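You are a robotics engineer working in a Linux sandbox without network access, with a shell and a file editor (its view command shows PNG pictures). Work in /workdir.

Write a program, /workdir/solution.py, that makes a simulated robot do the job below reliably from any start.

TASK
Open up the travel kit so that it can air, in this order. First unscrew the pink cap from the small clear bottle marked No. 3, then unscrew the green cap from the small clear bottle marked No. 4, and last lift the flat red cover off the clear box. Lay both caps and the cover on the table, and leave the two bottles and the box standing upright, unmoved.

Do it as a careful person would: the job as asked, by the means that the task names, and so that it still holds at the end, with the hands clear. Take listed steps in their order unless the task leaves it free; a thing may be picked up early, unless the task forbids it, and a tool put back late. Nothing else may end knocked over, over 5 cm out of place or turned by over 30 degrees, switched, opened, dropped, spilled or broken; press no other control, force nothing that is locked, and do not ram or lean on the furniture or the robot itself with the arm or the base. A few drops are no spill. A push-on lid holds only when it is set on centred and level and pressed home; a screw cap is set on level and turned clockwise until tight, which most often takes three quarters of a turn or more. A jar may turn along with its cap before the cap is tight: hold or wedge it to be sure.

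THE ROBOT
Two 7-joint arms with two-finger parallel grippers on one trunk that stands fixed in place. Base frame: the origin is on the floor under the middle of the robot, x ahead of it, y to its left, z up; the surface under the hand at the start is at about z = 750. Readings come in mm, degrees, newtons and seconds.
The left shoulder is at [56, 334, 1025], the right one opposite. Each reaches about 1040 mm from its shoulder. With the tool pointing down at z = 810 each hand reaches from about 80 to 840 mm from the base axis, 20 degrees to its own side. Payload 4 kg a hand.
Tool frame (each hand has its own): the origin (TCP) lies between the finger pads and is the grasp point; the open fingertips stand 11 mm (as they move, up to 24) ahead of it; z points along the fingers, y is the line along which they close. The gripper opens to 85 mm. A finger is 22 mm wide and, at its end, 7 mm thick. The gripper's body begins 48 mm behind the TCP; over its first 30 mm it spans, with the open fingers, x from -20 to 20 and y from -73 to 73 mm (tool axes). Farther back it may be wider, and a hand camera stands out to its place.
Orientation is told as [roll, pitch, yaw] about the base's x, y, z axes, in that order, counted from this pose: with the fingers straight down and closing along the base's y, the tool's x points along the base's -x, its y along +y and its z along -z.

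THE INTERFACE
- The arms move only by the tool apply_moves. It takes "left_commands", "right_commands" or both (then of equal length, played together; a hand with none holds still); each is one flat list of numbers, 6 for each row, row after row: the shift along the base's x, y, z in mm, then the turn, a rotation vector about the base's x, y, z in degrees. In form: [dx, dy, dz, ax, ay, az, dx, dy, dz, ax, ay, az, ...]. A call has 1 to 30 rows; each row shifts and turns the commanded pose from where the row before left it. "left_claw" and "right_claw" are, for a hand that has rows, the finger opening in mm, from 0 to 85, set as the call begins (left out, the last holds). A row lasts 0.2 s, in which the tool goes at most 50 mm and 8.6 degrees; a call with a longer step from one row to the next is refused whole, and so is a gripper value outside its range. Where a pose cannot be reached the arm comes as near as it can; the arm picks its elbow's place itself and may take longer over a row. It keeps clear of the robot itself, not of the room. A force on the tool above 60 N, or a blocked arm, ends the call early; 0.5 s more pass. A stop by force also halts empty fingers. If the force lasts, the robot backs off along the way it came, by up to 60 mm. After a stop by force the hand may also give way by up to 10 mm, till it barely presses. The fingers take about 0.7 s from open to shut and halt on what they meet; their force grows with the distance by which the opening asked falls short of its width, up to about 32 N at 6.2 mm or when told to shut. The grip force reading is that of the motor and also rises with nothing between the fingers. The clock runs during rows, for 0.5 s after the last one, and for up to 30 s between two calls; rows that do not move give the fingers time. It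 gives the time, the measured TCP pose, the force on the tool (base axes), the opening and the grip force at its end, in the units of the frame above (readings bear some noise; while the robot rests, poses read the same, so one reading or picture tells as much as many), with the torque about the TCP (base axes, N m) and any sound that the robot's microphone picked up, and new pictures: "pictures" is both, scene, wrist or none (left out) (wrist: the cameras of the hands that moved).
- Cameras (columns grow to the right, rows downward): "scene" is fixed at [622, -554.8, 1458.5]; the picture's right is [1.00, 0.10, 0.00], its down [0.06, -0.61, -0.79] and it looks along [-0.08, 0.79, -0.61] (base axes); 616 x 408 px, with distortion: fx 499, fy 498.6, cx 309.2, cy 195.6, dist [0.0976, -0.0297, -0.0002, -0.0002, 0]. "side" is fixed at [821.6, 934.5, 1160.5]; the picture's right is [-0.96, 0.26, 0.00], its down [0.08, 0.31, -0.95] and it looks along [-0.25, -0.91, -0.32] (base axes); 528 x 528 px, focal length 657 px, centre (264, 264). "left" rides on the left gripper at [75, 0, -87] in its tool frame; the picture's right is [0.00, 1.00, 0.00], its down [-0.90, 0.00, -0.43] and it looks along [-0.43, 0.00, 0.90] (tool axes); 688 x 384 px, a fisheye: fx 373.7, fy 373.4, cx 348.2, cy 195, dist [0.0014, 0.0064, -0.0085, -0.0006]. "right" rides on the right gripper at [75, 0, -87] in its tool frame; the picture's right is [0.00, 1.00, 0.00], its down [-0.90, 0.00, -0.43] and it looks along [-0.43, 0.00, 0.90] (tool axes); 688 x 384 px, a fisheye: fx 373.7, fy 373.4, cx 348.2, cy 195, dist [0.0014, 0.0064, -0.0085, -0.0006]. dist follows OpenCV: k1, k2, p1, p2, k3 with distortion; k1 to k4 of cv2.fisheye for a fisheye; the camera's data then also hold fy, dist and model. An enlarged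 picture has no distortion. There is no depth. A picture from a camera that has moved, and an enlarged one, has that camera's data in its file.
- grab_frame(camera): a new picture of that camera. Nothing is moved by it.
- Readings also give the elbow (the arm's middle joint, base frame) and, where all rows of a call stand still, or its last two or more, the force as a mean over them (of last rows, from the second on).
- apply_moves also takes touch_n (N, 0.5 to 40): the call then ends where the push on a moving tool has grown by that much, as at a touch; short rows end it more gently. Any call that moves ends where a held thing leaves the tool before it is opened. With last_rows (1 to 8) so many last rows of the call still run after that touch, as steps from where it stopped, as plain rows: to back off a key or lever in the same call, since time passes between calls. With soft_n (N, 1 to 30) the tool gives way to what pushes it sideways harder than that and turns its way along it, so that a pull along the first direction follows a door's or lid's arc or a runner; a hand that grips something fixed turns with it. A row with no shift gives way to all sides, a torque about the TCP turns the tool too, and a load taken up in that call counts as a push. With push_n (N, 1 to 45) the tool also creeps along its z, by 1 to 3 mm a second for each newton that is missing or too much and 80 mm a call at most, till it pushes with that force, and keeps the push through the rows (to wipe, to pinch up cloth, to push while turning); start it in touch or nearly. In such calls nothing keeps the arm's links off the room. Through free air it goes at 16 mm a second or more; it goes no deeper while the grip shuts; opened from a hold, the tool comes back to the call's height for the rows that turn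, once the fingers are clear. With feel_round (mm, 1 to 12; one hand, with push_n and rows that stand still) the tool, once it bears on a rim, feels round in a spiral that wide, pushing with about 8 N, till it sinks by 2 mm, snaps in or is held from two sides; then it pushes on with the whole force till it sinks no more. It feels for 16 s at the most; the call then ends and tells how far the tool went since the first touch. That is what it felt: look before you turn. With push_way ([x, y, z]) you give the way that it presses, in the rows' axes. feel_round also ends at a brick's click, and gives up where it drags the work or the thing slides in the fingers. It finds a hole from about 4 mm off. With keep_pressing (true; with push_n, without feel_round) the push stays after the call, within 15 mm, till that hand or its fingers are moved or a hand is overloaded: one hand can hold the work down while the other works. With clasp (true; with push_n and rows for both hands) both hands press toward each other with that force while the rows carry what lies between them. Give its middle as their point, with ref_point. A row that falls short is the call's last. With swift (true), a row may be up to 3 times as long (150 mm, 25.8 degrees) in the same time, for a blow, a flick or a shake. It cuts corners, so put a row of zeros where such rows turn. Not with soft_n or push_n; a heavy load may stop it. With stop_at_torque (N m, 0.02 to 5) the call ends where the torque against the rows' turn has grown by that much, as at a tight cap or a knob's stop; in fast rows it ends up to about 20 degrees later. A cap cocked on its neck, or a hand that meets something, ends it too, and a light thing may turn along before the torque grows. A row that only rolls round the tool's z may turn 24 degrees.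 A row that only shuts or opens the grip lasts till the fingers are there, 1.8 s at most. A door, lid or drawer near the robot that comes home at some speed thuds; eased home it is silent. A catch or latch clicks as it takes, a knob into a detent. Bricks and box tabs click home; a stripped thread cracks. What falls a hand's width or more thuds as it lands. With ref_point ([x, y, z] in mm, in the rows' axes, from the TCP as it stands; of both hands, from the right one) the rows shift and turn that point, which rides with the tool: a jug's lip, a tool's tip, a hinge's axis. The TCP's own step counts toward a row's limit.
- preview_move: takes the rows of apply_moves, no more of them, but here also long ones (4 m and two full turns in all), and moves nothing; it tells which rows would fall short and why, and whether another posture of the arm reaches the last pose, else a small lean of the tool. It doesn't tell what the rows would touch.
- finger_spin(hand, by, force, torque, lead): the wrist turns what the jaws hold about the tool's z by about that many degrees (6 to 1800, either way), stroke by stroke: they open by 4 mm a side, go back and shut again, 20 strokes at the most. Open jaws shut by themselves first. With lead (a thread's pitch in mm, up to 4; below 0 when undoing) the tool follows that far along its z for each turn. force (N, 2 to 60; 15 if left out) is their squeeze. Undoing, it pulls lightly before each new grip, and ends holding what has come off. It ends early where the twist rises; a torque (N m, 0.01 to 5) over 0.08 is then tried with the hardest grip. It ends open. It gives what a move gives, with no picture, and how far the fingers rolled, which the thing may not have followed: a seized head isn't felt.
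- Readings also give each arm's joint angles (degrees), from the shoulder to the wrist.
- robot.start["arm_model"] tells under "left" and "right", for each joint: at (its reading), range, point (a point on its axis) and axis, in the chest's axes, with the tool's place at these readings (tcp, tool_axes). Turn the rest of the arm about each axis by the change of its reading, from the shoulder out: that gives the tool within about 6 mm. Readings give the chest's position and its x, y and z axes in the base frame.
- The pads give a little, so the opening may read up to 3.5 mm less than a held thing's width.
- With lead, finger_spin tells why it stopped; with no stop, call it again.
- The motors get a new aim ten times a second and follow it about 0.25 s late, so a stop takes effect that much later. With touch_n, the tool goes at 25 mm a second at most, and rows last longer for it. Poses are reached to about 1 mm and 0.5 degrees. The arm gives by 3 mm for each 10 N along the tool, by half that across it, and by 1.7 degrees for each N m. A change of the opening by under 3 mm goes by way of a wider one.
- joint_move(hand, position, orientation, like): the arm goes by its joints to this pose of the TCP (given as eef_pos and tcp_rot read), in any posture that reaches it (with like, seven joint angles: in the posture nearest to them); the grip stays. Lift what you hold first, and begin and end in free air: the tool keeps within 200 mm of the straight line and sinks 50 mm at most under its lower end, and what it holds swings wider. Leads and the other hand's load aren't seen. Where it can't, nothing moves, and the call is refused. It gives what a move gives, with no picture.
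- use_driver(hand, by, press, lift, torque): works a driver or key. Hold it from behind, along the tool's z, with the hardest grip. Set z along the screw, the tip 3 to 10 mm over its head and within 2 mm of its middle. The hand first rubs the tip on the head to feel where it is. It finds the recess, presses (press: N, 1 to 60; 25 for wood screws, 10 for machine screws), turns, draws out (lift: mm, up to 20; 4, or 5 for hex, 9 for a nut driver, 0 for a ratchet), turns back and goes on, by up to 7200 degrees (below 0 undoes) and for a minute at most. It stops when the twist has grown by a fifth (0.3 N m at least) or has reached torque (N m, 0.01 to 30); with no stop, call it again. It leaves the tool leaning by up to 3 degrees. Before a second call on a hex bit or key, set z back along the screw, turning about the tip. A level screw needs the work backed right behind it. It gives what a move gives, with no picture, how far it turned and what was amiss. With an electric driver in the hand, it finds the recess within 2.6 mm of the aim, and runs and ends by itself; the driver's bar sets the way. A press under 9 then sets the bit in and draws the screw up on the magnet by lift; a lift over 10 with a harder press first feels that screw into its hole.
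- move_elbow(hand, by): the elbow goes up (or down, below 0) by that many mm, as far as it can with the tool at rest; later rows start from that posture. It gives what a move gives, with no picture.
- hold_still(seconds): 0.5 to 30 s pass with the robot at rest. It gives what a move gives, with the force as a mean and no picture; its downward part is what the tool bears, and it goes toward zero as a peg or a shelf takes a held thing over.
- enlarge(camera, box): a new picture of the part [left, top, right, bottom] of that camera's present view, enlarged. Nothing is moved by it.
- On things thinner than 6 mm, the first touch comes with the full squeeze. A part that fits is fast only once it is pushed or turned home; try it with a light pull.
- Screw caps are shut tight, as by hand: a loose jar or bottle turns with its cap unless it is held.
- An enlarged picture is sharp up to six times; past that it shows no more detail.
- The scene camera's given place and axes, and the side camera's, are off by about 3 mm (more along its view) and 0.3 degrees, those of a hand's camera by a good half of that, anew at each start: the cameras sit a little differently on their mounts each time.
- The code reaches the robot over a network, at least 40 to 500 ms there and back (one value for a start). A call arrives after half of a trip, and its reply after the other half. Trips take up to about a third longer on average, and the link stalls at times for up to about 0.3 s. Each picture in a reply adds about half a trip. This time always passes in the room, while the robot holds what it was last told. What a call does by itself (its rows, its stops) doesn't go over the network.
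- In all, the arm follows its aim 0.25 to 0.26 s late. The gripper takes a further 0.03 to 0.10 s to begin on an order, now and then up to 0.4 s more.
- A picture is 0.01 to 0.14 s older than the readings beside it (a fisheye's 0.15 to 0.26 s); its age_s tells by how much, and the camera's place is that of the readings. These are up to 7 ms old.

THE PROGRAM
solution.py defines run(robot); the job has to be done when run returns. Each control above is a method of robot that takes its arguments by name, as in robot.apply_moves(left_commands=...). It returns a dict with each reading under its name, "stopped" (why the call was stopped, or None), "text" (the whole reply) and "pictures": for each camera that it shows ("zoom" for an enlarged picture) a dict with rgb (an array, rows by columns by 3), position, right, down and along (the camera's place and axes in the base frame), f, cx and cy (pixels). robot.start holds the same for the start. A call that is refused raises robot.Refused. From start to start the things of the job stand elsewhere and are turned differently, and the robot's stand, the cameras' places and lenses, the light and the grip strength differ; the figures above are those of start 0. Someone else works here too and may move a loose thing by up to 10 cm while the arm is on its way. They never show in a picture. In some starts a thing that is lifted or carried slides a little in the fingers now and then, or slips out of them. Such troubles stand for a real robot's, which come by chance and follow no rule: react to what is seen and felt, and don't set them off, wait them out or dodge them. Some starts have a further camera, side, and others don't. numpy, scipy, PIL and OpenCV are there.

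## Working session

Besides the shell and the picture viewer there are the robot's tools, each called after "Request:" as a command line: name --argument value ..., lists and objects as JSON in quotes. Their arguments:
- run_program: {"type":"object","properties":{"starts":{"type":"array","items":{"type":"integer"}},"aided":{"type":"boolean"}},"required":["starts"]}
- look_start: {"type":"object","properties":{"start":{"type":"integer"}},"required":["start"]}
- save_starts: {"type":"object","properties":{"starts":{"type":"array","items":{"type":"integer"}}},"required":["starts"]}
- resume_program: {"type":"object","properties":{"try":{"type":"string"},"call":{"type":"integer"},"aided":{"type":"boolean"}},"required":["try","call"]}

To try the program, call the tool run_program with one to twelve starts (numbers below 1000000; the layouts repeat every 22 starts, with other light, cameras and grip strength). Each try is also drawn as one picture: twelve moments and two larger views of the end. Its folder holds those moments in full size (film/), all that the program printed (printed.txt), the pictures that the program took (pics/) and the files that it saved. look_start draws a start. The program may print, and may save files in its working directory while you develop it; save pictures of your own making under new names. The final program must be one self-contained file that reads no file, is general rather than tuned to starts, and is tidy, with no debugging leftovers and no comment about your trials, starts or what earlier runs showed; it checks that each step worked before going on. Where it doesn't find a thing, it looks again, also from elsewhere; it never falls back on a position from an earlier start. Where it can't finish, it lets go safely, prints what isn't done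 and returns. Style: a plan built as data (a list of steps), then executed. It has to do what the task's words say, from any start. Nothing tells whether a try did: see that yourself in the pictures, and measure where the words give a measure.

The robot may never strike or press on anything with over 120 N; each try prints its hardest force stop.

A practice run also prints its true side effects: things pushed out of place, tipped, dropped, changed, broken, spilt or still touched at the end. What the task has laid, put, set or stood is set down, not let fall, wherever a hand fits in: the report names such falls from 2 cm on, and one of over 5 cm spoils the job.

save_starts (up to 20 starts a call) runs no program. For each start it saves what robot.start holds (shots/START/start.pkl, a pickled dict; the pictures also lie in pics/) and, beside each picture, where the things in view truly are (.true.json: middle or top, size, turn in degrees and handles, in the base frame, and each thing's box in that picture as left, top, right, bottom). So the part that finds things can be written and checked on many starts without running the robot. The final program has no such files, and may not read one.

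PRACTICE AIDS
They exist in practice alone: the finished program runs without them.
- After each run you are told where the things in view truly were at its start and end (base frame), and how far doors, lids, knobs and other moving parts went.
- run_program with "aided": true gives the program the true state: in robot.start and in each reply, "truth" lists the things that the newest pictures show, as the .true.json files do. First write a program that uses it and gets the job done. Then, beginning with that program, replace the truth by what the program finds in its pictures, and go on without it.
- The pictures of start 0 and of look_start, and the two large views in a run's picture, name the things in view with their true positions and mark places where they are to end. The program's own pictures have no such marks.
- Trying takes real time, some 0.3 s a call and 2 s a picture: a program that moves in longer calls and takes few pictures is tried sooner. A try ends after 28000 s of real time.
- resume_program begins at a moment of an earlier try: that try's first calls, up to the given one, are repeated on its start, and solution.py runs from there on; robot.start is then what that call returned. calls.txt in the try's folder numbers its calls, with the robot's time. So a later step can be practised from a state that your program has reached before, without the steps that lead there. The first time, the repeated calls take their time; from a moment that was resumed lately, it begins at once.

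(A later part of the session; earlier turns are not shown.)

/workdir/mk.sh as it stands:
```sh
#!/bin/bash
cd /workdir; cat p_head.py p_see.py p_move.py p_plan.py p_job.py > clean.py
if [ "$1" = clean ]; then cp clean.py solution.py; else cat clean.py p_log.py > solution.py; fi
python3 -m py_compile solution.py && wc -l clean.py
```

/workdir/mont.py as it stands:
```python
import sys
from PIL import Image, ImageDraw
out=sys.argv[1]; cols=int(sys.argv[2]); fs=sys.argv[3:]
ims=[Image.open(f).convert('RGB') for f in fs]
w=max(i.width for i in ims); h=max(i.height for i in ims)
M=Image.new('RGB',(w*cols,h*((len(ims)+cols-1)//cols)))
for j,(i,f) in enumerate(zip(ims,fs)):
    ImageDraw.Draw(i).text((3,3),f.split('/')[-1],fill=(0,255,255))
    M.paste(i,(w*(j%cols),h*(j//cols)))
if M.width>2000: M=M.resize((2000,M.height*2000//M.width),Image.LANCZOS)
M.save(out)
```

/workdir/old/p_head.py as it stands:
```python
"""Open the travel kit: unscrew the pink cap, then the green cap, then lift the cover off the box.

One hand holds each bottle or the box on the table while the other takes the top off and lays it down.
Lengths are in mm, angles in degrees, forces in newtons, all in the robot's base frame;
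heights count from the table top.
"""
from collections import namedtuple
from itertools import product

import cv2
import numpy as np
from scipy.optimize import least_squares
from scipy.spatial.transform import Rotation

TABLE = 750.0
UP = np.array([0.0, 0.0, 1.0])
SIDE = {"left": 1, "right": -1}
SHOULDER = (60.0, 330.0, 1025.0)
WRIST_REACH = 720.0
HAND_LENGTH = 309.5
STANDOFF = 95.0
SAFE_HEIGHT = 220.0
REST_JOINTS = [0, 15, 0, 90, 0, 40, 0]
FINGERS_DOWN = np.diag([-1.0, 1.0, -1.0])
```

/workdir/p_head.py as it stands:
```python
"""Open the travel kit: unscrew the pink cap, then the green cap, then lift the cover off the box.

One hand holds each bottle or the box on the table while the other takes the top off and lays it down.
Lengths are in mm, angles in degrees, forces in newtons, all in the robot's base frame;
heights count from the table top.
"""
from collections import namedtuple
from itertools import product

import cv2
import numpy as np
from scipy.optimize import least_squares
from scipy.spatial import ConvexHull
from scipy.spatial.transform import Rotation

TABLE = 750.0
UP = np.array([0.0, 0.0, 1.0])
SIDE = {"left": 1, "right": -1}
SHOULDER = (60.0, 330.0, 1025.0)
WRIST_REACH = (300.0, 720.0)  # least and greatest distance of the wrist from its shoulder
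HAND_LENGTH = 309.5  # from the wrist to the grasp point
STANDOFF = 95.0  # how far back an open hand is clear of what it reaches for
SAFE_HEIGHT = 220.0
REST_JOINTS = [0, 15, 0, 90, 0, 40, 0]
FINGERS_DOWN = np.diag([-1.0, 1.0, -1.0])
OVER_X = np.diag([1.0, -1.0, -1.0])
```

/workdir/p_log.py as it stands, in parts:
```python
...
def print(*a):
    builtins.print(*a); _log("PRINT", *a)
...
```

View /workdir/runs/028_start235/film.png

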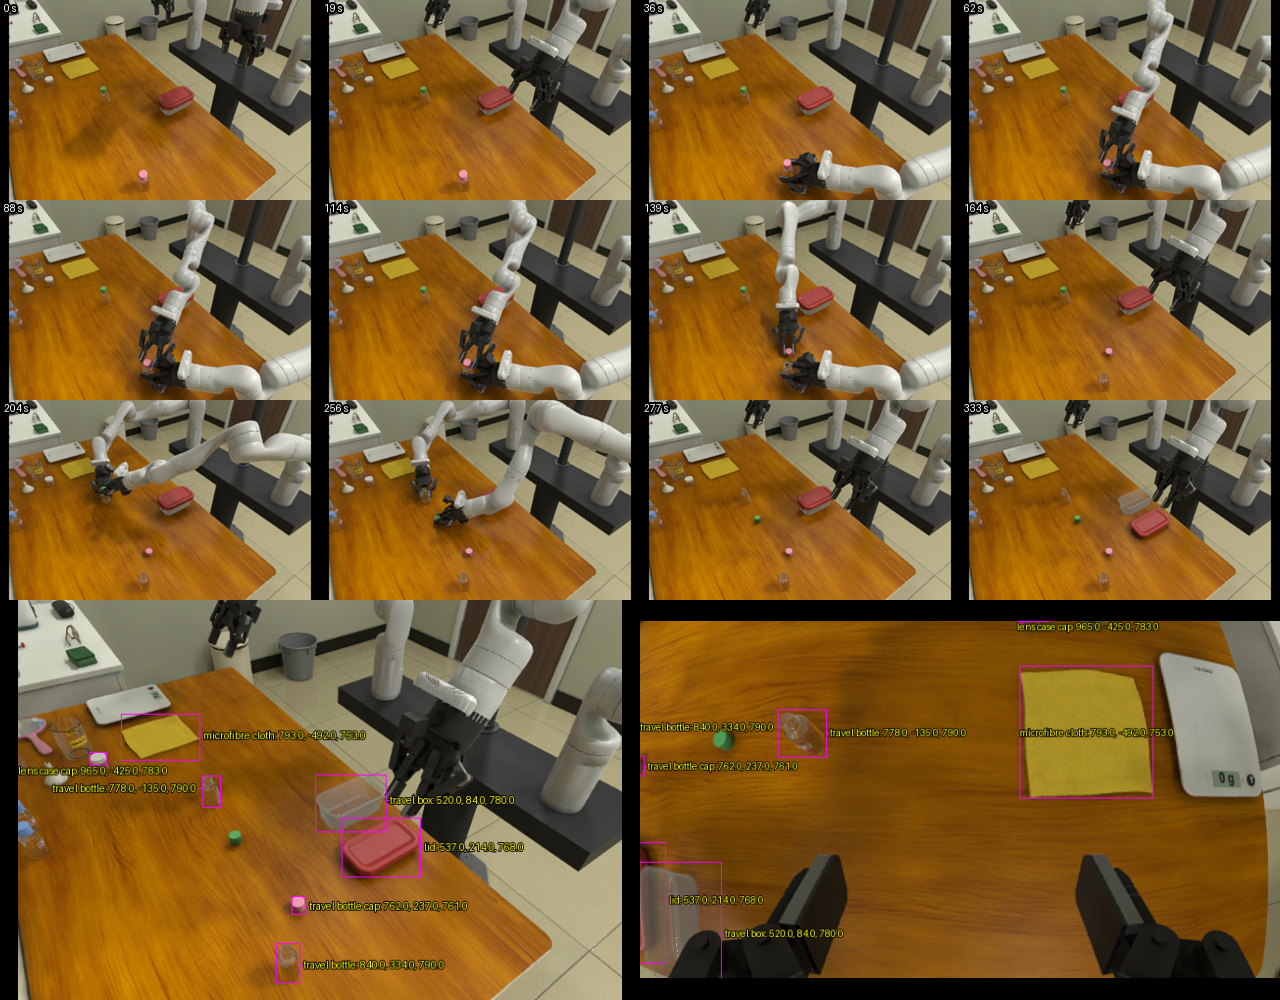

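View /workdir/runs/028_start244/film.png

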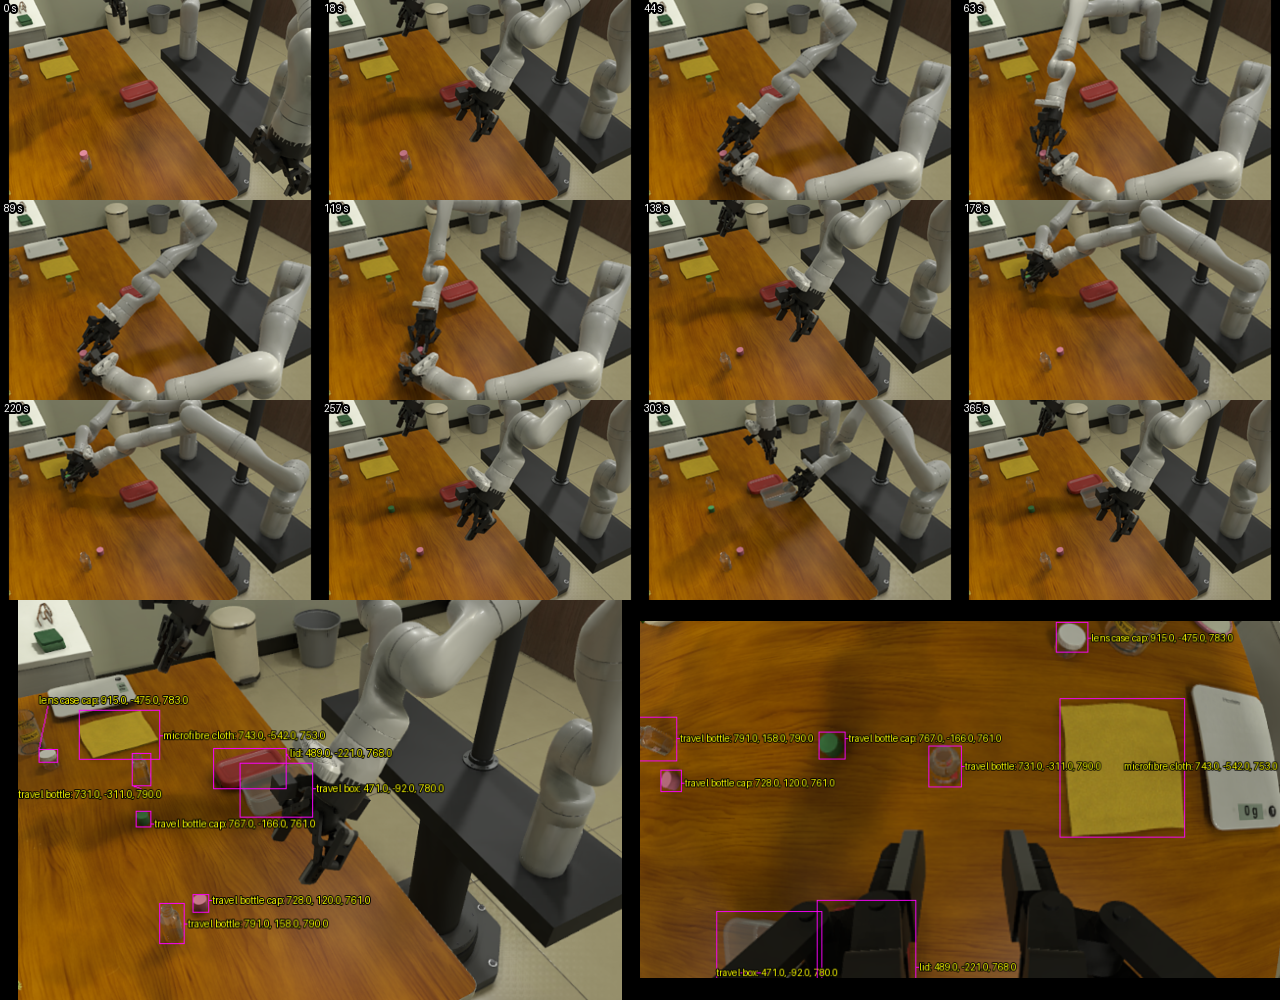

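```bash
cd /workdir && sed -n '168,222p' runs/028_start244/calls.txt | awk '{printf "%s:%s:%s ", $1,$2,substr($4,1,5)}'; echo; ./mk.sh
```

```text
168:277.6:grab_ 169:279.4:apply 170:283.6:apply 171:284.4:apply 172:285.6:apply 173:287.2:apply 174:288.4:apply 175:291.1:apply 176:292.1:apply 177:293.3:apply 178:294.5:apply 179:295.9:apply 180:298.4:joint 181:299.4:apply 182:301.0:apply 183:301.1:grab_ 184:302.6:apply 185:302.7:grab_ 186:306.3:apply 187:310.2:apply 188:311.0:apply 189:312.2:apply 190:313.8:apply 191:316.0:apply 192:316.8:apply 193:318.0:apply 194:319.2:apply 195:320.2:apply 196:322.7:joint 197:323.7:apply 198:325.4:apply 199:325.5:grab_ 200:327.0:apply 201:327.1:grab_ 202:330.9:apply 203:335.1:apply 204:335.9:apply 205:336.9:apply 206:338.5:apply 207:340.7:apply 208:342.1:apply 209:345.9:apply 210:347.1:apply 211:348.3:apply 212:349.7:apply 213:352.2:joint 214:352.3:grab_ 215:352.4:grab_ 216:352.6:grab_ 217:352.8:grab_ 218:354.3:apply 219:356.1:apply 220:357.5:apply 221:365.1:joint 
896 clean.py
```

Request:
run_program --starts '[244]' --aided true

```text
start 244: the program ran to its end; ended at 313 s after 188 calls; force stops 0; side effects: none; picture: runs/029_start244/film.png
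truly, at the start (base frame, mm): travel bottle middle [790.0, 159.0, 790.0], turned -90.0 degrees; travel bottle middle [730.0, -311.0, 790.0], turned -90.0 degrees; travel box middle [470.0, -91.0, 780.0], turned 0.0 degrees; lid middle [470.0, -91.0, 809.0], turned 0.0 degrees; travel bottle cap middle [730.0, -311.0, 823.0], turned -90.0 degrees
truly, at the end (base frame, mm): travel bottle middle [791.0, 159.0, 790.0], turned -88.0 degrees; travel bottle middle [730.0, -311.0, 790.0], turned -90.0 degrees; travel box middle [470.0, -91.0, 780.0], turned 0.0 degrees; lid middle [488.0, -221.0, 768.0], turned 0.0 degrees; travel bottle cap middle [766.0, -166.0, 761.0], turned -85.0 degrees; travel bottle cap middle [729.0, 119.0, 761.0], turned -74.0 degrees; microfibre cloth middle [743.0, -542.0, 753.0], its own corners [[654.0, -460.0, 753.0], [660.0, -626.0, 753.0], [827.0, -622.0, 753.0], [821.0, -456.0, 753.0]], 100% lying open; lens case cap middle [915.0, -475.0, 783.0], turned -90.0 degrees; lens case middle [915.0, -475.0, 768.0], turned -90.0 degrees
truly, parts that move: lens solution bottle flip lid turns from 0 (shut) to 150 (open) degrees: -0 at the start, -0 to -0 on the way, -0 at the end
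Both caps and the cover lie on the table.
```

```bash
cd /workdir && ls runs/028_start244/pics | grep png | tail -12 | tr '\n' ' '; f=$(ls runs/028_start244/pics/*right.png | tail -5 | head -4); python3 mont.py m.png 2 $f; cat > solution.py <<'E'
import numpy as np
def run(robot):
    def show(r,tag):
        tr=[(t['name'],t['centre'],t.get('yaw'),t.get('tilt')) for t in r.get('truth',[]) if t['name']=='lid']
        print(tag,np.round(r['right_eef_pos'],1),r['right_tcp_rot'],r['right_contact_force'],r['right_width'],r['right_grasp_force'],(r['stopped'] or '')[:70],tr)
    show(robot.start,'start')
    show(robot.grab_frame(camera='right') | {k:robot.start[k] for k in robot.start if k.startswith('right_')} | {'stopped':None},'look')
    for i in range(3): show(robot.hold_still(seconds=1),'still')
E
```

```text
188_left.png 190_left.png 192_left.png 198_right.png 214_right.png 217_right.png 232_right.png 234_right.png 248_scene.png 249_right.png 250_left.png 251_side.png 
```

Request:
resume_program --try "runs/028_start244" --call 191 --aided true

```text
start 244: the program ran to its end; ended at 322 s after 4 calls; force stops 0; side effects: travel box is still touched; picture: runs/030_start244/film.png
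truly, at the start (base frame, mm): travel bottle middle [790.0, 159.0, 790.0], turned -90.0 degrees; travel bottle middle [730.0, -311.0, 790.0], turned -90.0 degrees; travel box middle [470.0, -91.0, 780.0], turned 0.0 degrees; lid middle [470.0, -91.0, 809.0], turned 0.0 degrees; travel bottle cap middle [730.0, -311.0, 823.0], turned -90.0 degrees
truly, at the end (base frame, mm): travel bottle middle [791.0, 158.0, 790.0], turned -88.0 degrees; travel bottle middle [731.0, -312.0, 790.0], turned -90.0 degrees; travel box middle [470.0, -92.0, 780.0], turned 0.0 degrees; lid middle [489.0, -219.0, 768.0], turned -1.0 degrees; travel bottle cap middle [767.0, -166.0, 761.0], turned -85.0 degrees; travel bottle cap middle [728.0, 120.0, 761.0], turned -74.0 degrees; microfibre cloth middle [743.0, -542.0, 753.0], its own corners [[654.0, -460.0, 753.0], [660.0, -626.0, 753.0], [827.0, -622.0, 753.0], [821.0, -456.0, 753.0]], 100% lying open
truly, parts that move: lens solution bottle flip lid turns from 0 (shut) to 150 (open) degrees: -0 at the start, -0 to -0 on the way, -0 at the end
start [ 454.  -258.2  864. ] [0.1, 0.2, 178.8] [-0.9, 0.5, 0.2] 0.0 21.8  [('lid', [489.0, -219.0, 768.0], -1.0, 0)]
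look [ 454.  -258.2  864. ] [0.1, 0.2, 178.8] [-0.9, 0.5, 0.2] 0.0 21.8  [('lid', [489.0, -219.0, 768.0], -1.0, 0)]
still [ 453.8 -258.3  863.5] [0.1, 0.1, 178.8] [0.4, -0.4, -0.2] 0.0 21.4  [('lid', [489.0, -219.0, 768.0], -1.0, 0)]
still [ 453.8 -258.3  863.5] [0.1, 0.1, 178.8] [-0.3, 0.1, -0.4] 0.0 21.6  [('lid', [489.0, -219.0, 768.0], -1.0, 0)]
still [ 453.7 -258.3  863.5] [0.1, 0.1, 178.8] [0.0, -0.3, 0.1] 0.0 21.4  [('lid', [489.0, -219.0, 768.0], -1.0, 0)]
```

View /workdir/m.png

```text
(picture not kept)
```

```bash
cd /workdir && ./mk.sh clean && cmp solution.py old/final_028.py && cmp solution.py runs/028_start220/solution.py && echo "final program restored"; grep -n -i "truth\|open(\|pickle\|debug\|trial" solution.py; ls -d runs/*_start3[0-9][0-9] 2>/dev/null
```

```text
896 clean.py
final program restored
```

Request:
run_program --starts '[309,312,315,318,321,322,324,325,327,328]'

```text
start 309: the program ran to its end; ended at 305 s after 188 calls; force stops 0; side effects: none; picture: runs/031_start309/film.png
truly, at the start (base frame, mm): travel bottle middle [790.0, 151.0, 790.0], turned -90.0 degrees; travel bottle middle [730.0, -319.0, 790.0], turned -90.0 degrees; travel box middle [470.0, -99.0, 780.0], turned 0.0 degrees; lid middle [470.0, -99.0, 809.0], turned 0.0 degrees; travel bottle cap middle [730.0, -319.0, 823.0], turned -90.0 degrees
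truly, at the end (base frame, mm): travel bottle middle [790.0, 150.0, 790.0], turned -88.0 degrees; travel bottle middle [731.0, -319.0, 790.0], turned -90.0 degrees; travel box middle [470.0, -99.0, 780.0], turned 0.0 degrees; lid middle [493.0, -230.0, 768.0], turned 0.0 degrees; travel bottle cap middle [768.0, -174.0, 761.0], turned -86.0 degrees; travel bottle cap middle [728.0, 100.0, 761.0], turned -95.0 degrees; microfibre cloth middle [743.0, -592.0, 753.0], its own corners [[654.0, -510.0, 753.0], [660.0, -676.0, 753.0], [827.0, -672.0, 753.0], [821.0, -506.0, 753.0]], 100% lying open; lens case cap middle [915.0, -525.0, 783.0], turned -90.0 degrees; lens case middle [915.0, -525.0, 768.0], turned -90.0 degrees
truly, parts that move: lens solution bottle flip lid turns from 0 (shut) to 150 (open) degrees: -0 at the start, -0 to -0 on the way, -0 at the end
Both caps and the cover lie on the table.

start 312: the program ran to its end; ended at 342 s after 210 calls; force stops 0; side effects: none; picture: runs/031_start312/film.png
truly, at the start (base frame, mm): travel bottle middle [790.0, 355.0, 790.0], turned -90.0 degrees; travel bottle middle [730.0, -115.0, 790.0], turned -90.0 degrees; travel box middle [470.0, 105.0, 780.0], turned 0.0 degrees; lid middle [470.0, 105.0, 809.0], turned 0.0 degrees; travel bottle cap middle [730.0, -115.0, 823.0], turned -90.0 degrees
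truly, at the end (base frame, mm): travel bottle middle [789.0, 354.0, 790.0], turned -92.0 degrees; travel bottle middle [731.0, -115.0, 790.0], turned -91.0 degrees; travel box middle [471.0, 106.0, 780.0], turned 0.0 degrees; travel bottle cap middle [724.0, 270.0, 761.0], turned -46.0 degrees; lid middle [468.0, 234.0, 768.0], turned 0.0 degrees; microfibre cloth middle [743.0, -492.0, 753.0], its own corners [[654.0, -410.0, 753.0], [661.0, -576.0, 753.0], [827.0, -572.0, 753.0], [821.0, -406.0, 753.0]], 100% lying open; lens case cap middle [915.0, -425.0, 783.0], turned -90.0 degrees; lens case middle [915.0, -425.0, 768.0], turned -90.0 degrees; travel bottle cap middle [742.0, 33.0, 761.0], turned -100.0 degrees
truly, parts that move: lens solution bottle flip lid turns from 0 (shut) to 150 (open) degrees: -0 at the start, -0 to -0 on the way, -0 at the end
Both caps and the cover lie on the table.

start 315: the program ran to its end; ended at 386 s after 188 calls; force stops 0; side effects: none; picture: runs/031_start315/film.png
truly, at the start (base frame, mm): travel bottle middle [813.0, 200.0, 790.0], turned -90.0 degrees; travel bottle middle [753.0, -270.0, 790.0], turned -90.0 degrees; travel box middle [493.0, -50.0, 780.0], turned 0.0 degrees; lid middle [493.0, -50.0, 809.0], turned 0.0 degrees; travel bottle cap middle [753.0, -270.0, 823.0], turned -90.0 degrees
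truly, at the end (base frame, mm): travel bottle middle [815.0, 200.0, 790.0], turned -88.0 degrees; travel bottle middle [753.0, -270.0, 790.0], turned -90.0 degrees; travel box middle [493.0, -50.0, 780.0], turned 0.0 degrees; lid middle [536.0, -180.0, 768.0], turned -1.0 degrees; travel bottle cap middle [756.0, 148.0, 761.0], turned -77.0 degrees; travel bottle cap middle [766.0, -149.0, 761.0], turned -91.0 degrees; microfibre cloth middle [793.0, -592.0, 753.0], its own corners [[704.0, -510.0, 753.0], [710.0, -676.0, 753.0], [877.0, -672.0, 753.0], [871.0, -506.0, 753.0]], 100% lying open
truly, parts that move: lens solution bottle flip lid turns from 0 (shut) to 150 (open) degrees: -0 at the start, -0 to -0 on the way, -0 at the end
Both caps and the cover lie on the table.

start 318: the program ran to its end; ended at 313 s after 188 calls; force stops 0; side effects: none; picture: runs/031_start318/film.png
truly, at the start (base frame, mm): travel bottle middle [840.0, 157.0, 790.0], turned -90.0 degrees; travel bottle middle [780.0, -313.0, 790.0], turned -90.0 degrees; travel box middle [520.0, -93.0, 780.0], turned 0.0 degrees; lid middle [520.0, -93.0, 809.0], turned 0.0 degrees; travel bottle cap middle [780.0, -313.0, 823.0], turned -90.0 degrees
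truly, at the end (base frame, mm): travel bottle middle [842.0, 159.0, 790.0], turned -87.0 degrees; travel bottle middle [780.0, -313.0, 790.0], turned -91.0 degrees; travel box middle [520.0, -94.0, 780.0], turned 0.0 degrees; lid middle [548.0, -225.0, 768.0], turned 0.0 degrees; travel bottle cap middle [794.0, -194.0, 761.0], turned -92.0 degrees; microfibre cloth middle [793.0, -492.0, 753.0], its own corners [[704.0, -410.0, 753.0], [710.0, -576.0, 753.0], [877.0, -572.0, 753.0], [871.0, -406.0, 753.0]], 100% lying open; travel bottle cap middle [779.0, 110.0, 761.0], turned -78.0 degrees; lens case cap middle [965.0, -425.0, 783.0], turned -90.0 degrees
truly, parts that move: lens solution bottle flip lid turns from 0 (shut) to 150 (open) degrees: -0 at the start, -0 to -0 on the way, -0 at the end; kitchen scale tare button slides from 0 (shut) to 2 (open) mm: -0 at the start, -0 to -0 on the way, -0 at the end
Both caps and the cover lie on the table.

start 321: the program ran to its end; ended at 344 s after 222 calls; force stops 0; side effects: none; picture: runs/031_start321/film.png
truly, at the start (base frame, mm): travel bottle middle [840.0, 308.0, 790.0], turned -90.0 degrees; travel bottle middle [780.0, -162.0, 790.0], turned -90.0 degrees; travel box middle [520.0, 58.0, 780.0], turned 0.0 degrees; lid middle [520.0, 58.0, 809.0], turned 0.0 degrees; travel bottle cap middle [780.0, -162.0, 823.0], turned -90.0 degrees
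truly, at the end (base frame, mm): travel bottle middle [840.0, 307.0, 790.0], turned -91.0 degrees; travel bottle middle [778.0, -161.0, 790.0], turned -91.0 degrees; travel box middle [520.0, 58.0, 780.0], turned 0.0 degrees; lid middle [543.0, 188.0, 768.0], turned 0.0 degrees; travel bottle cap middle [793.0, 222.0, 761.0], turned -58.0 degrees; microfibre cloth middle [793.0, -542.0, 753.0], its own corners [[704.0, -460.0, 753.0], [711.0, -626.0, 753.0], [877.0, -622.0, 753.0], [871.0, -456.0, 753.0]], 100% lying open
truly, parts that move: lens solution bottle flip lid turns from 0 (shut) to 150 (open) degrees: -0 at the start, -0 to -0 on the way, -0 at the end
Both caps and the cover lie on the table.

start 322: the program ran to its end; ended at 363 s after 196 calls; force stops 0; side effects: none; picture: runs/031_start322/film.png
truly, at the start (base frame, mm): travel bottle middle [840.0, 260.0, 790.0], turned -90.0 degrees; travel bottle middle [780.0, -210.0, 790.0], turned -90.0 degrees; travel box middle [520.0, 10.0, 780.0], turned 0.0 degrees; lid middle [520.0, 10.0, 809.0], turned 0.0 degrees; travel bottle cap middle [780.0, -210.0, 823.0], turned -90.0 degrees
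truly, at the end (base frame, mm): travel bottle middle [840.0, 260.0, 790.0], turned -90.0 degrees; travel bottle middle [778.0, -209.0, 790.0], turned -90.0 degrees; travel box middle [520.0, 10.0, 780.0], turned 0.0 degrees; lid middle [542.0, 141.0, 768.0], turned 0.0 degrees; travel bottle cap middle [780.0, 207.0, 761.0], turned -52.0 degrees; travel bottle cap middle [781.0, -91.0, 761.0], turned -97.0 degrees; microfibre cloth middle [793.0, -592.0, 753.0], its own corners [[704.0, -510.0, 753.0], [711.0, -676.0, 753.0], [877.0, -672.0, 753.0], [871.0, -506.0, 753.0]], 100% lying open
truly, parts that move: lens solution bottle flip lid turns from 0 (shut) to 150 (open) degrees: -0 at the start, -0 to -0 on the way, -0 at the end
Both caps and the cover lie on the table.

start 324: the program ran to its end; ended at 407 s after 216 calls; force stops 0; side effects: none; picture: runs/031_start324/film.png
truly, at the start (base frame, mm): travel bottle middle [890.0, 213.0, 790.0], turned -90.0 degrees; travel bottle middle [830.0, -257.0, 790.0], turned -90.0 degrees; travel box middle [570.0, -37.0, 780.0], turned 0.0 degrees; lid middle [570.0, -37.0, 809.0], turned 0.0 degrees
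truly, at the end (base frame, mm): travel bottle middle [888.0, 212.0, 790.0], turned -90.0 degrees; travel bottle middle [830.0, -257.0, 790.0], turned -91.0 degrees; travel box middle [570.0, -37.0, 780.0], turned 0.0 degrees; lid middle [593.0, -166.0, 768.0], turned 0.0 degrees; travel bottle cap middle [831.0, 147.0, 761.0], turned -66.0 degrees; travel bottle cap middle [835.0, -137.0, 761.0], turned -109.0 degrees; microfibre cloth middle [843.0, -542.0, 753.0], its own corners [[754.0, -460.0, 753.0], [760.0, -626.0, 753.0], [927.0, -622.0, 753.0], [921.0, -456.0, 753.0]], 100% lying open
truly, parts that move: lens solution bottle flip lid turns from 0 (shut) to 150 (open) degrees: -0 at the start, -0 to -0 on the way, -0 at the end
Both caps and the cover lie on the table.

start 325: the program ran to its end; ended at 347 s after 212 calls; force stops 0; side effects: none; picture: runs/031_start325/film.png
truly, at the start (base frame, mm): travel bottle middle [840.0, 121.0, 790.0], turned -90.0 degrees; travel bottle middle [780.0, -349.0, 790.0], turned -90.0 degrees; travel box middle [520.0, -129.0, 780.0], turned 0.0 degrees; lid middle [520.0, -129.0, 809.0], turned 0.0 degrees; travel bottle cap middle [780.0, -349.0, 823.0], turned -90.0 degrees
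truly, at the end (base frame, mm): travel bottle middle [840.0, 121.0, 790.0], turned -89.0 degrees; travel bottle middle [778.0, -348.0, 790.0], turned -87.0 degrees; travel box middle [521.0, -130.0, 780.0], turned 0.0 degrees; lid middle [521.0, -260.0, 768.0], turned 0.0 degrees; travel bottle cap middle [814.0, -197.0, 761.0], turned -63.0 degrees; microfibre cloth middle [793.0, -542.0, 753.0], its own corners [[704.0, -460.0, 753.0], [710.0, -626.0, 753.0], [877.0, -622.0, 753.0], [871.0, -456.0, 753.0]], 100% lying open; travel bottle cap middle [776.0, 85.0, 761.0], turned -56.0 degrees
truly, parts that move: lens solution bottle flip lid turns from 0 (shut) to 150 (open) degrees: -0 at the start, -0 to -0 on the way, -0 at the end; kitchen scale tare button slides from 0 (shut) to 2 (open) mm: -0 at the start, -0 to -0 on the way, -0 at the end
Both caps and the cover lie on the table.

start 327: the program ran to its end; ended at 363 s after 188 calls; force stops 0; side effects: none; picture: runs/031_start327/film.png
truly, at the start (base frame, mm): travel bottle middle [840.0, 179.0, 790.0], turned -90.0 degrees; travel bottle middle [780.0, -291.0, 790.0], turned -90.0 degrees; travel box middle [520.0, -71.0, 780.0], turned 0.0 degrees; lid middle [520.0, -71.0, 809.0], turned 0.0 degrees; travel bottle cap middle [780.0, -291.0, 823.0], turned -90.0 degrees
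truly, at the end (base frame, mm): travel bottle middle [839.0, 178.0, 790.0], turned -89.0 degrees; travel bottle middle [780.0, -292.0, 790.0], turned -90.0 degrees; travel box middle [521.0, -71.0, 780.0], turned 0.0 degrees; lid middle [603.0, -220.0, 768.0], turned 0.0 degrees; travel bottle cap middle [791.0, -170.0, 761.0], turned -91.0 degrees; microfibre cloth middle [793.0, -492.0, 753.0], its own corners [[704.0, -410.0, 753.0], [710.0, -576.0, 753.0], [877.0, -572.0, 753.0], [871.0, -406.0, 753.0]], 100% lying open; travel bottle cap middle [777.0, 129.0, 761.0], turned -96.0 degrees; lens case cap middle [965.0, -425.0, 783.0], turned -90.0 degrees
truly, parts that move: lens solution bottle flip lid turns from 0 (shut) to 150 (open) degrees: -0 at the start, -0 to -0 on the way, -0 at the end; kitchen scale tare button slides from 0 (shut) to 2 (open) mm: -0 at the start, -0 to -0 on the way, -0 at the end
Both caps and the cover lie on the table.

start 328: the program ran to its end; ended at 411 s after 188 calls; force stops 0; side effects: none; picture: runs/031_start328/film.png
truly, at the start (base frame, mm): travel bottle middle [798.0, 200.0, 790.0], turned -90.0 degrees; travel bottle middle [738.0, -270.0, 790.0], turned -90.0 degrees; travel box middle [478.0, -50.0, 780.0], turned 0.0 degrees; lid middle [478.0, -50.0, 809.0], turned 0.0 degrees; travel bottle cap middle [738.0, -270.0, 823.0], turned -90.0 degrees; travel bottle cap middle [798.0, 200.0, 823.0], turned -90.0 degrees
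truly, at the end (base frame, mm): travel bottle middle [799.0, 200.0, 790.0], turned -89.0 degrees; travel bottle middle [740.0, -271.0, 790.0], turned -90.0 degrees; travel box middle [478.0, -50.0, 780.0], turned 0.0 degrees; lid middle [542.0, -181.0, 768.0], turned 0.0 degrees; travel bottle cap middle [739.0, 158.0, 761.0], turned -58.0 degrees; travel bottle cap middle [754.0, -151.0, 761.0], turned -91.0 degrees; microfibre cloth middle [793.0, -592.0, 753.0], its own corners [[704.0, -510.0, 753.0], [710.0, -676.0, 753.0], [877.0, -672.0, 753.0], [871.0, -506.0, 753.0]], 100% lying open
truly, parts that move: lens solution bottle flip lid turns from 0 (shut) to 150 (open) degrees: -0 at the start, -0 to -0 on the way, -0 at the end
Both caps and the cover lie on the table.
```

```bash
cd /workdir && cmp solution.py runs/031_start328/solution.py && echo "solution.py is the tried file"; python3 mont.py m.png 4 $(for d in runs/031_*; do ls $d/film/11_*; done)
```

```text
solution.py is the tried file
```

View /workdir/m.png

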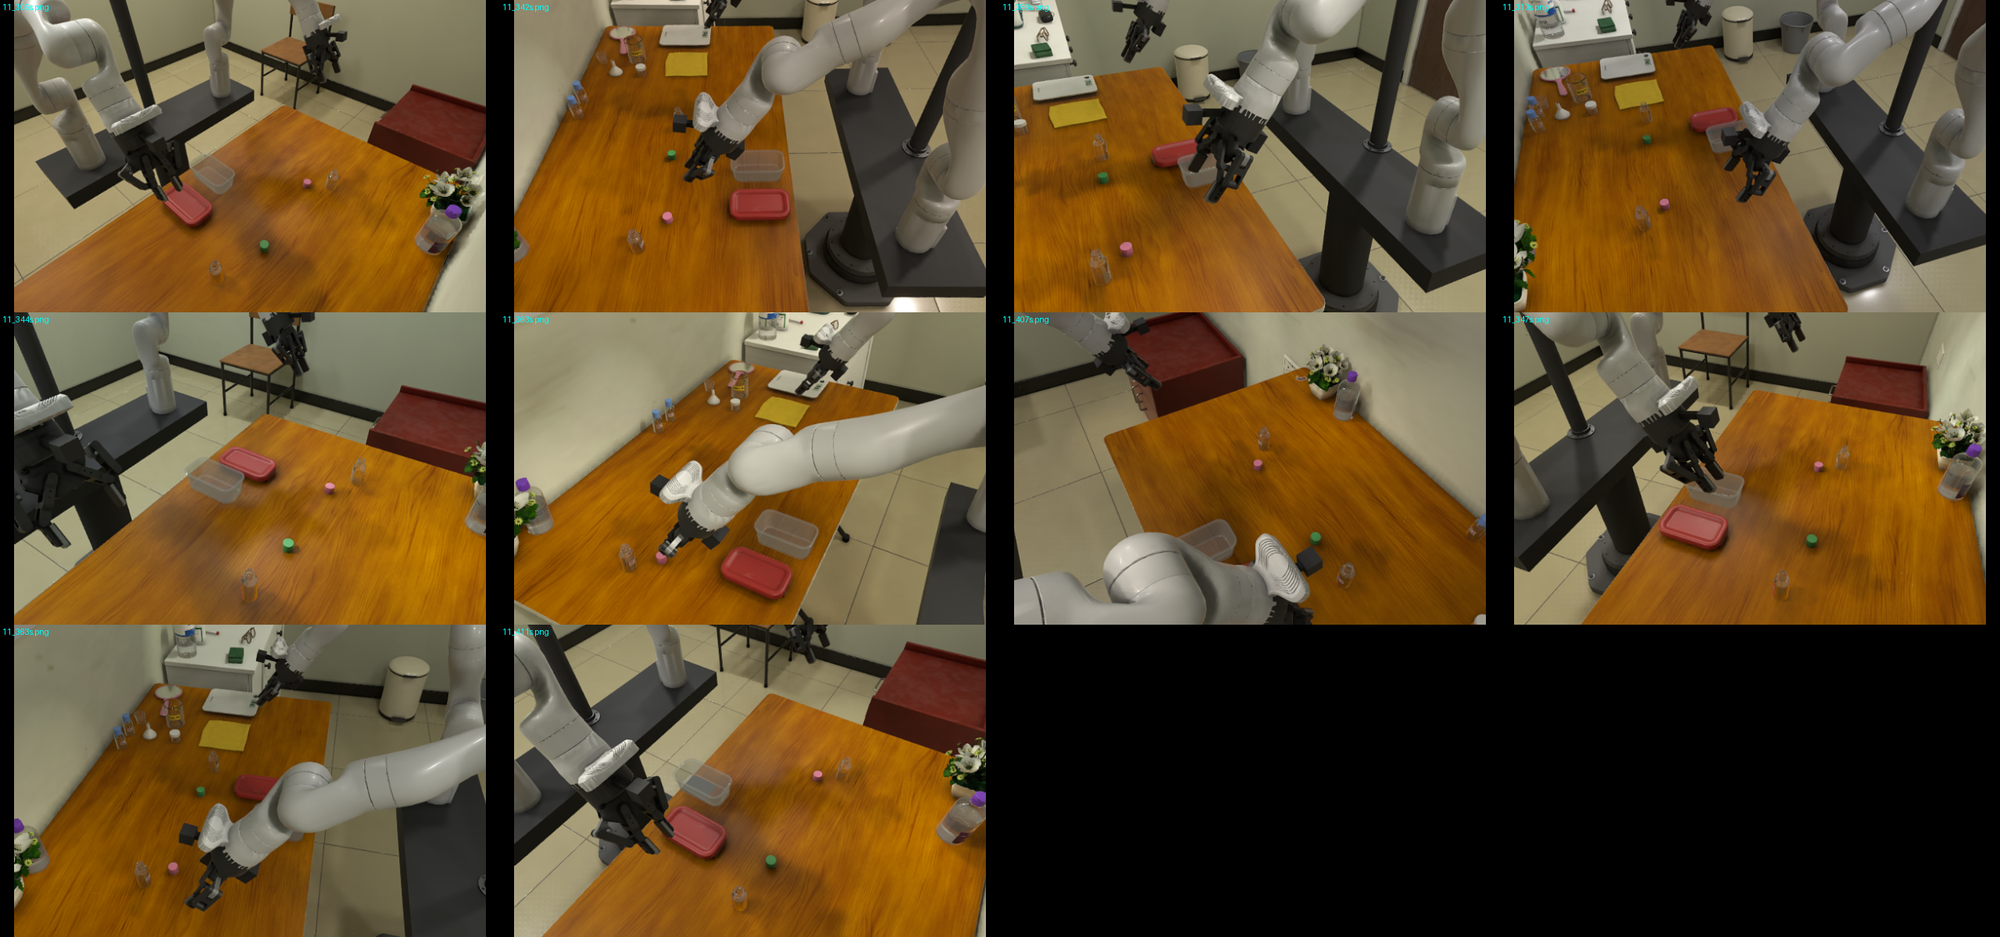

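View /workdir/runs/031_start321/film.png

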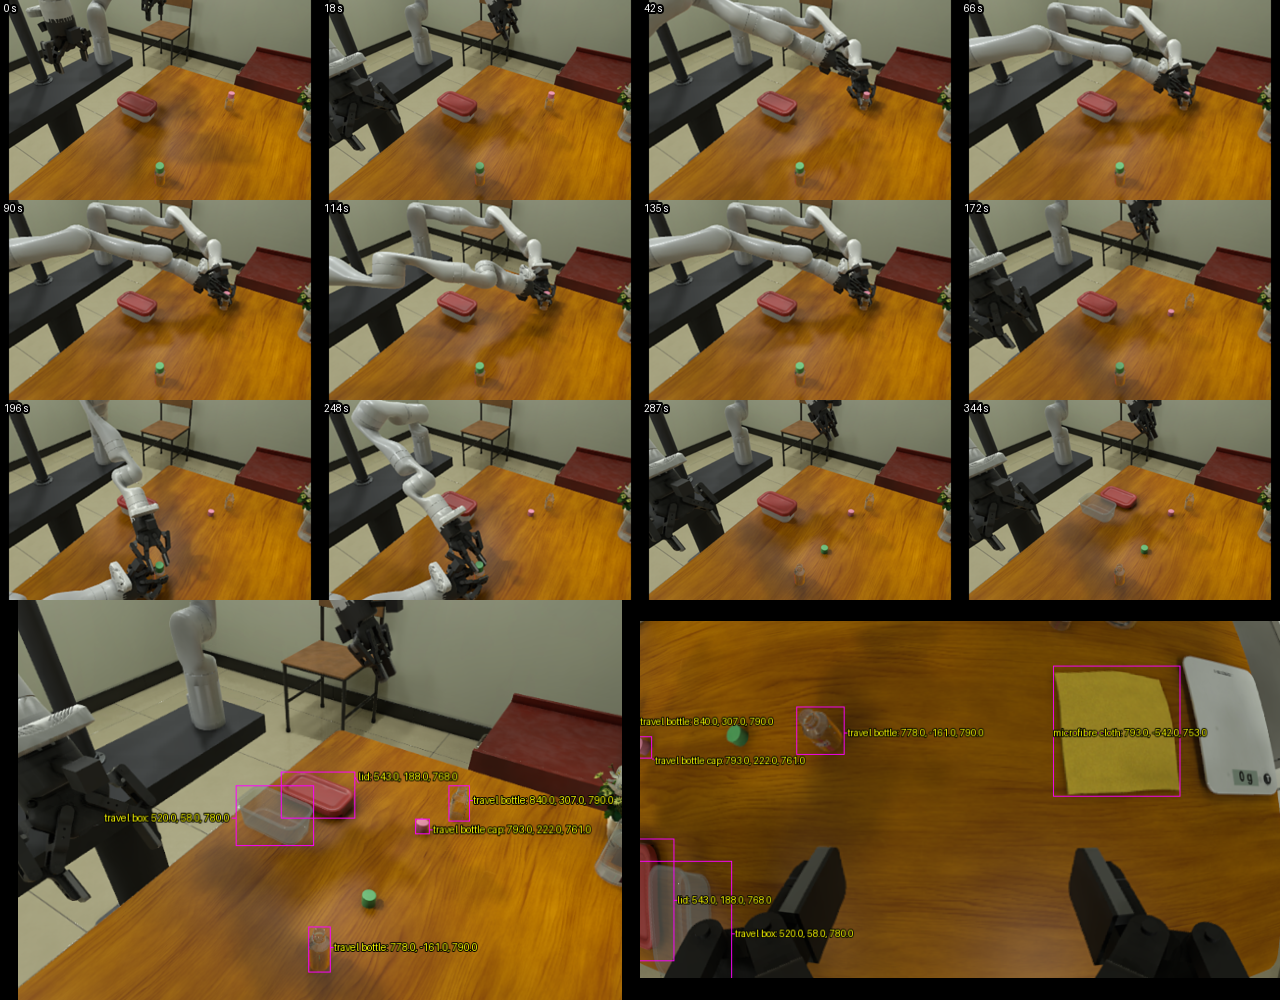

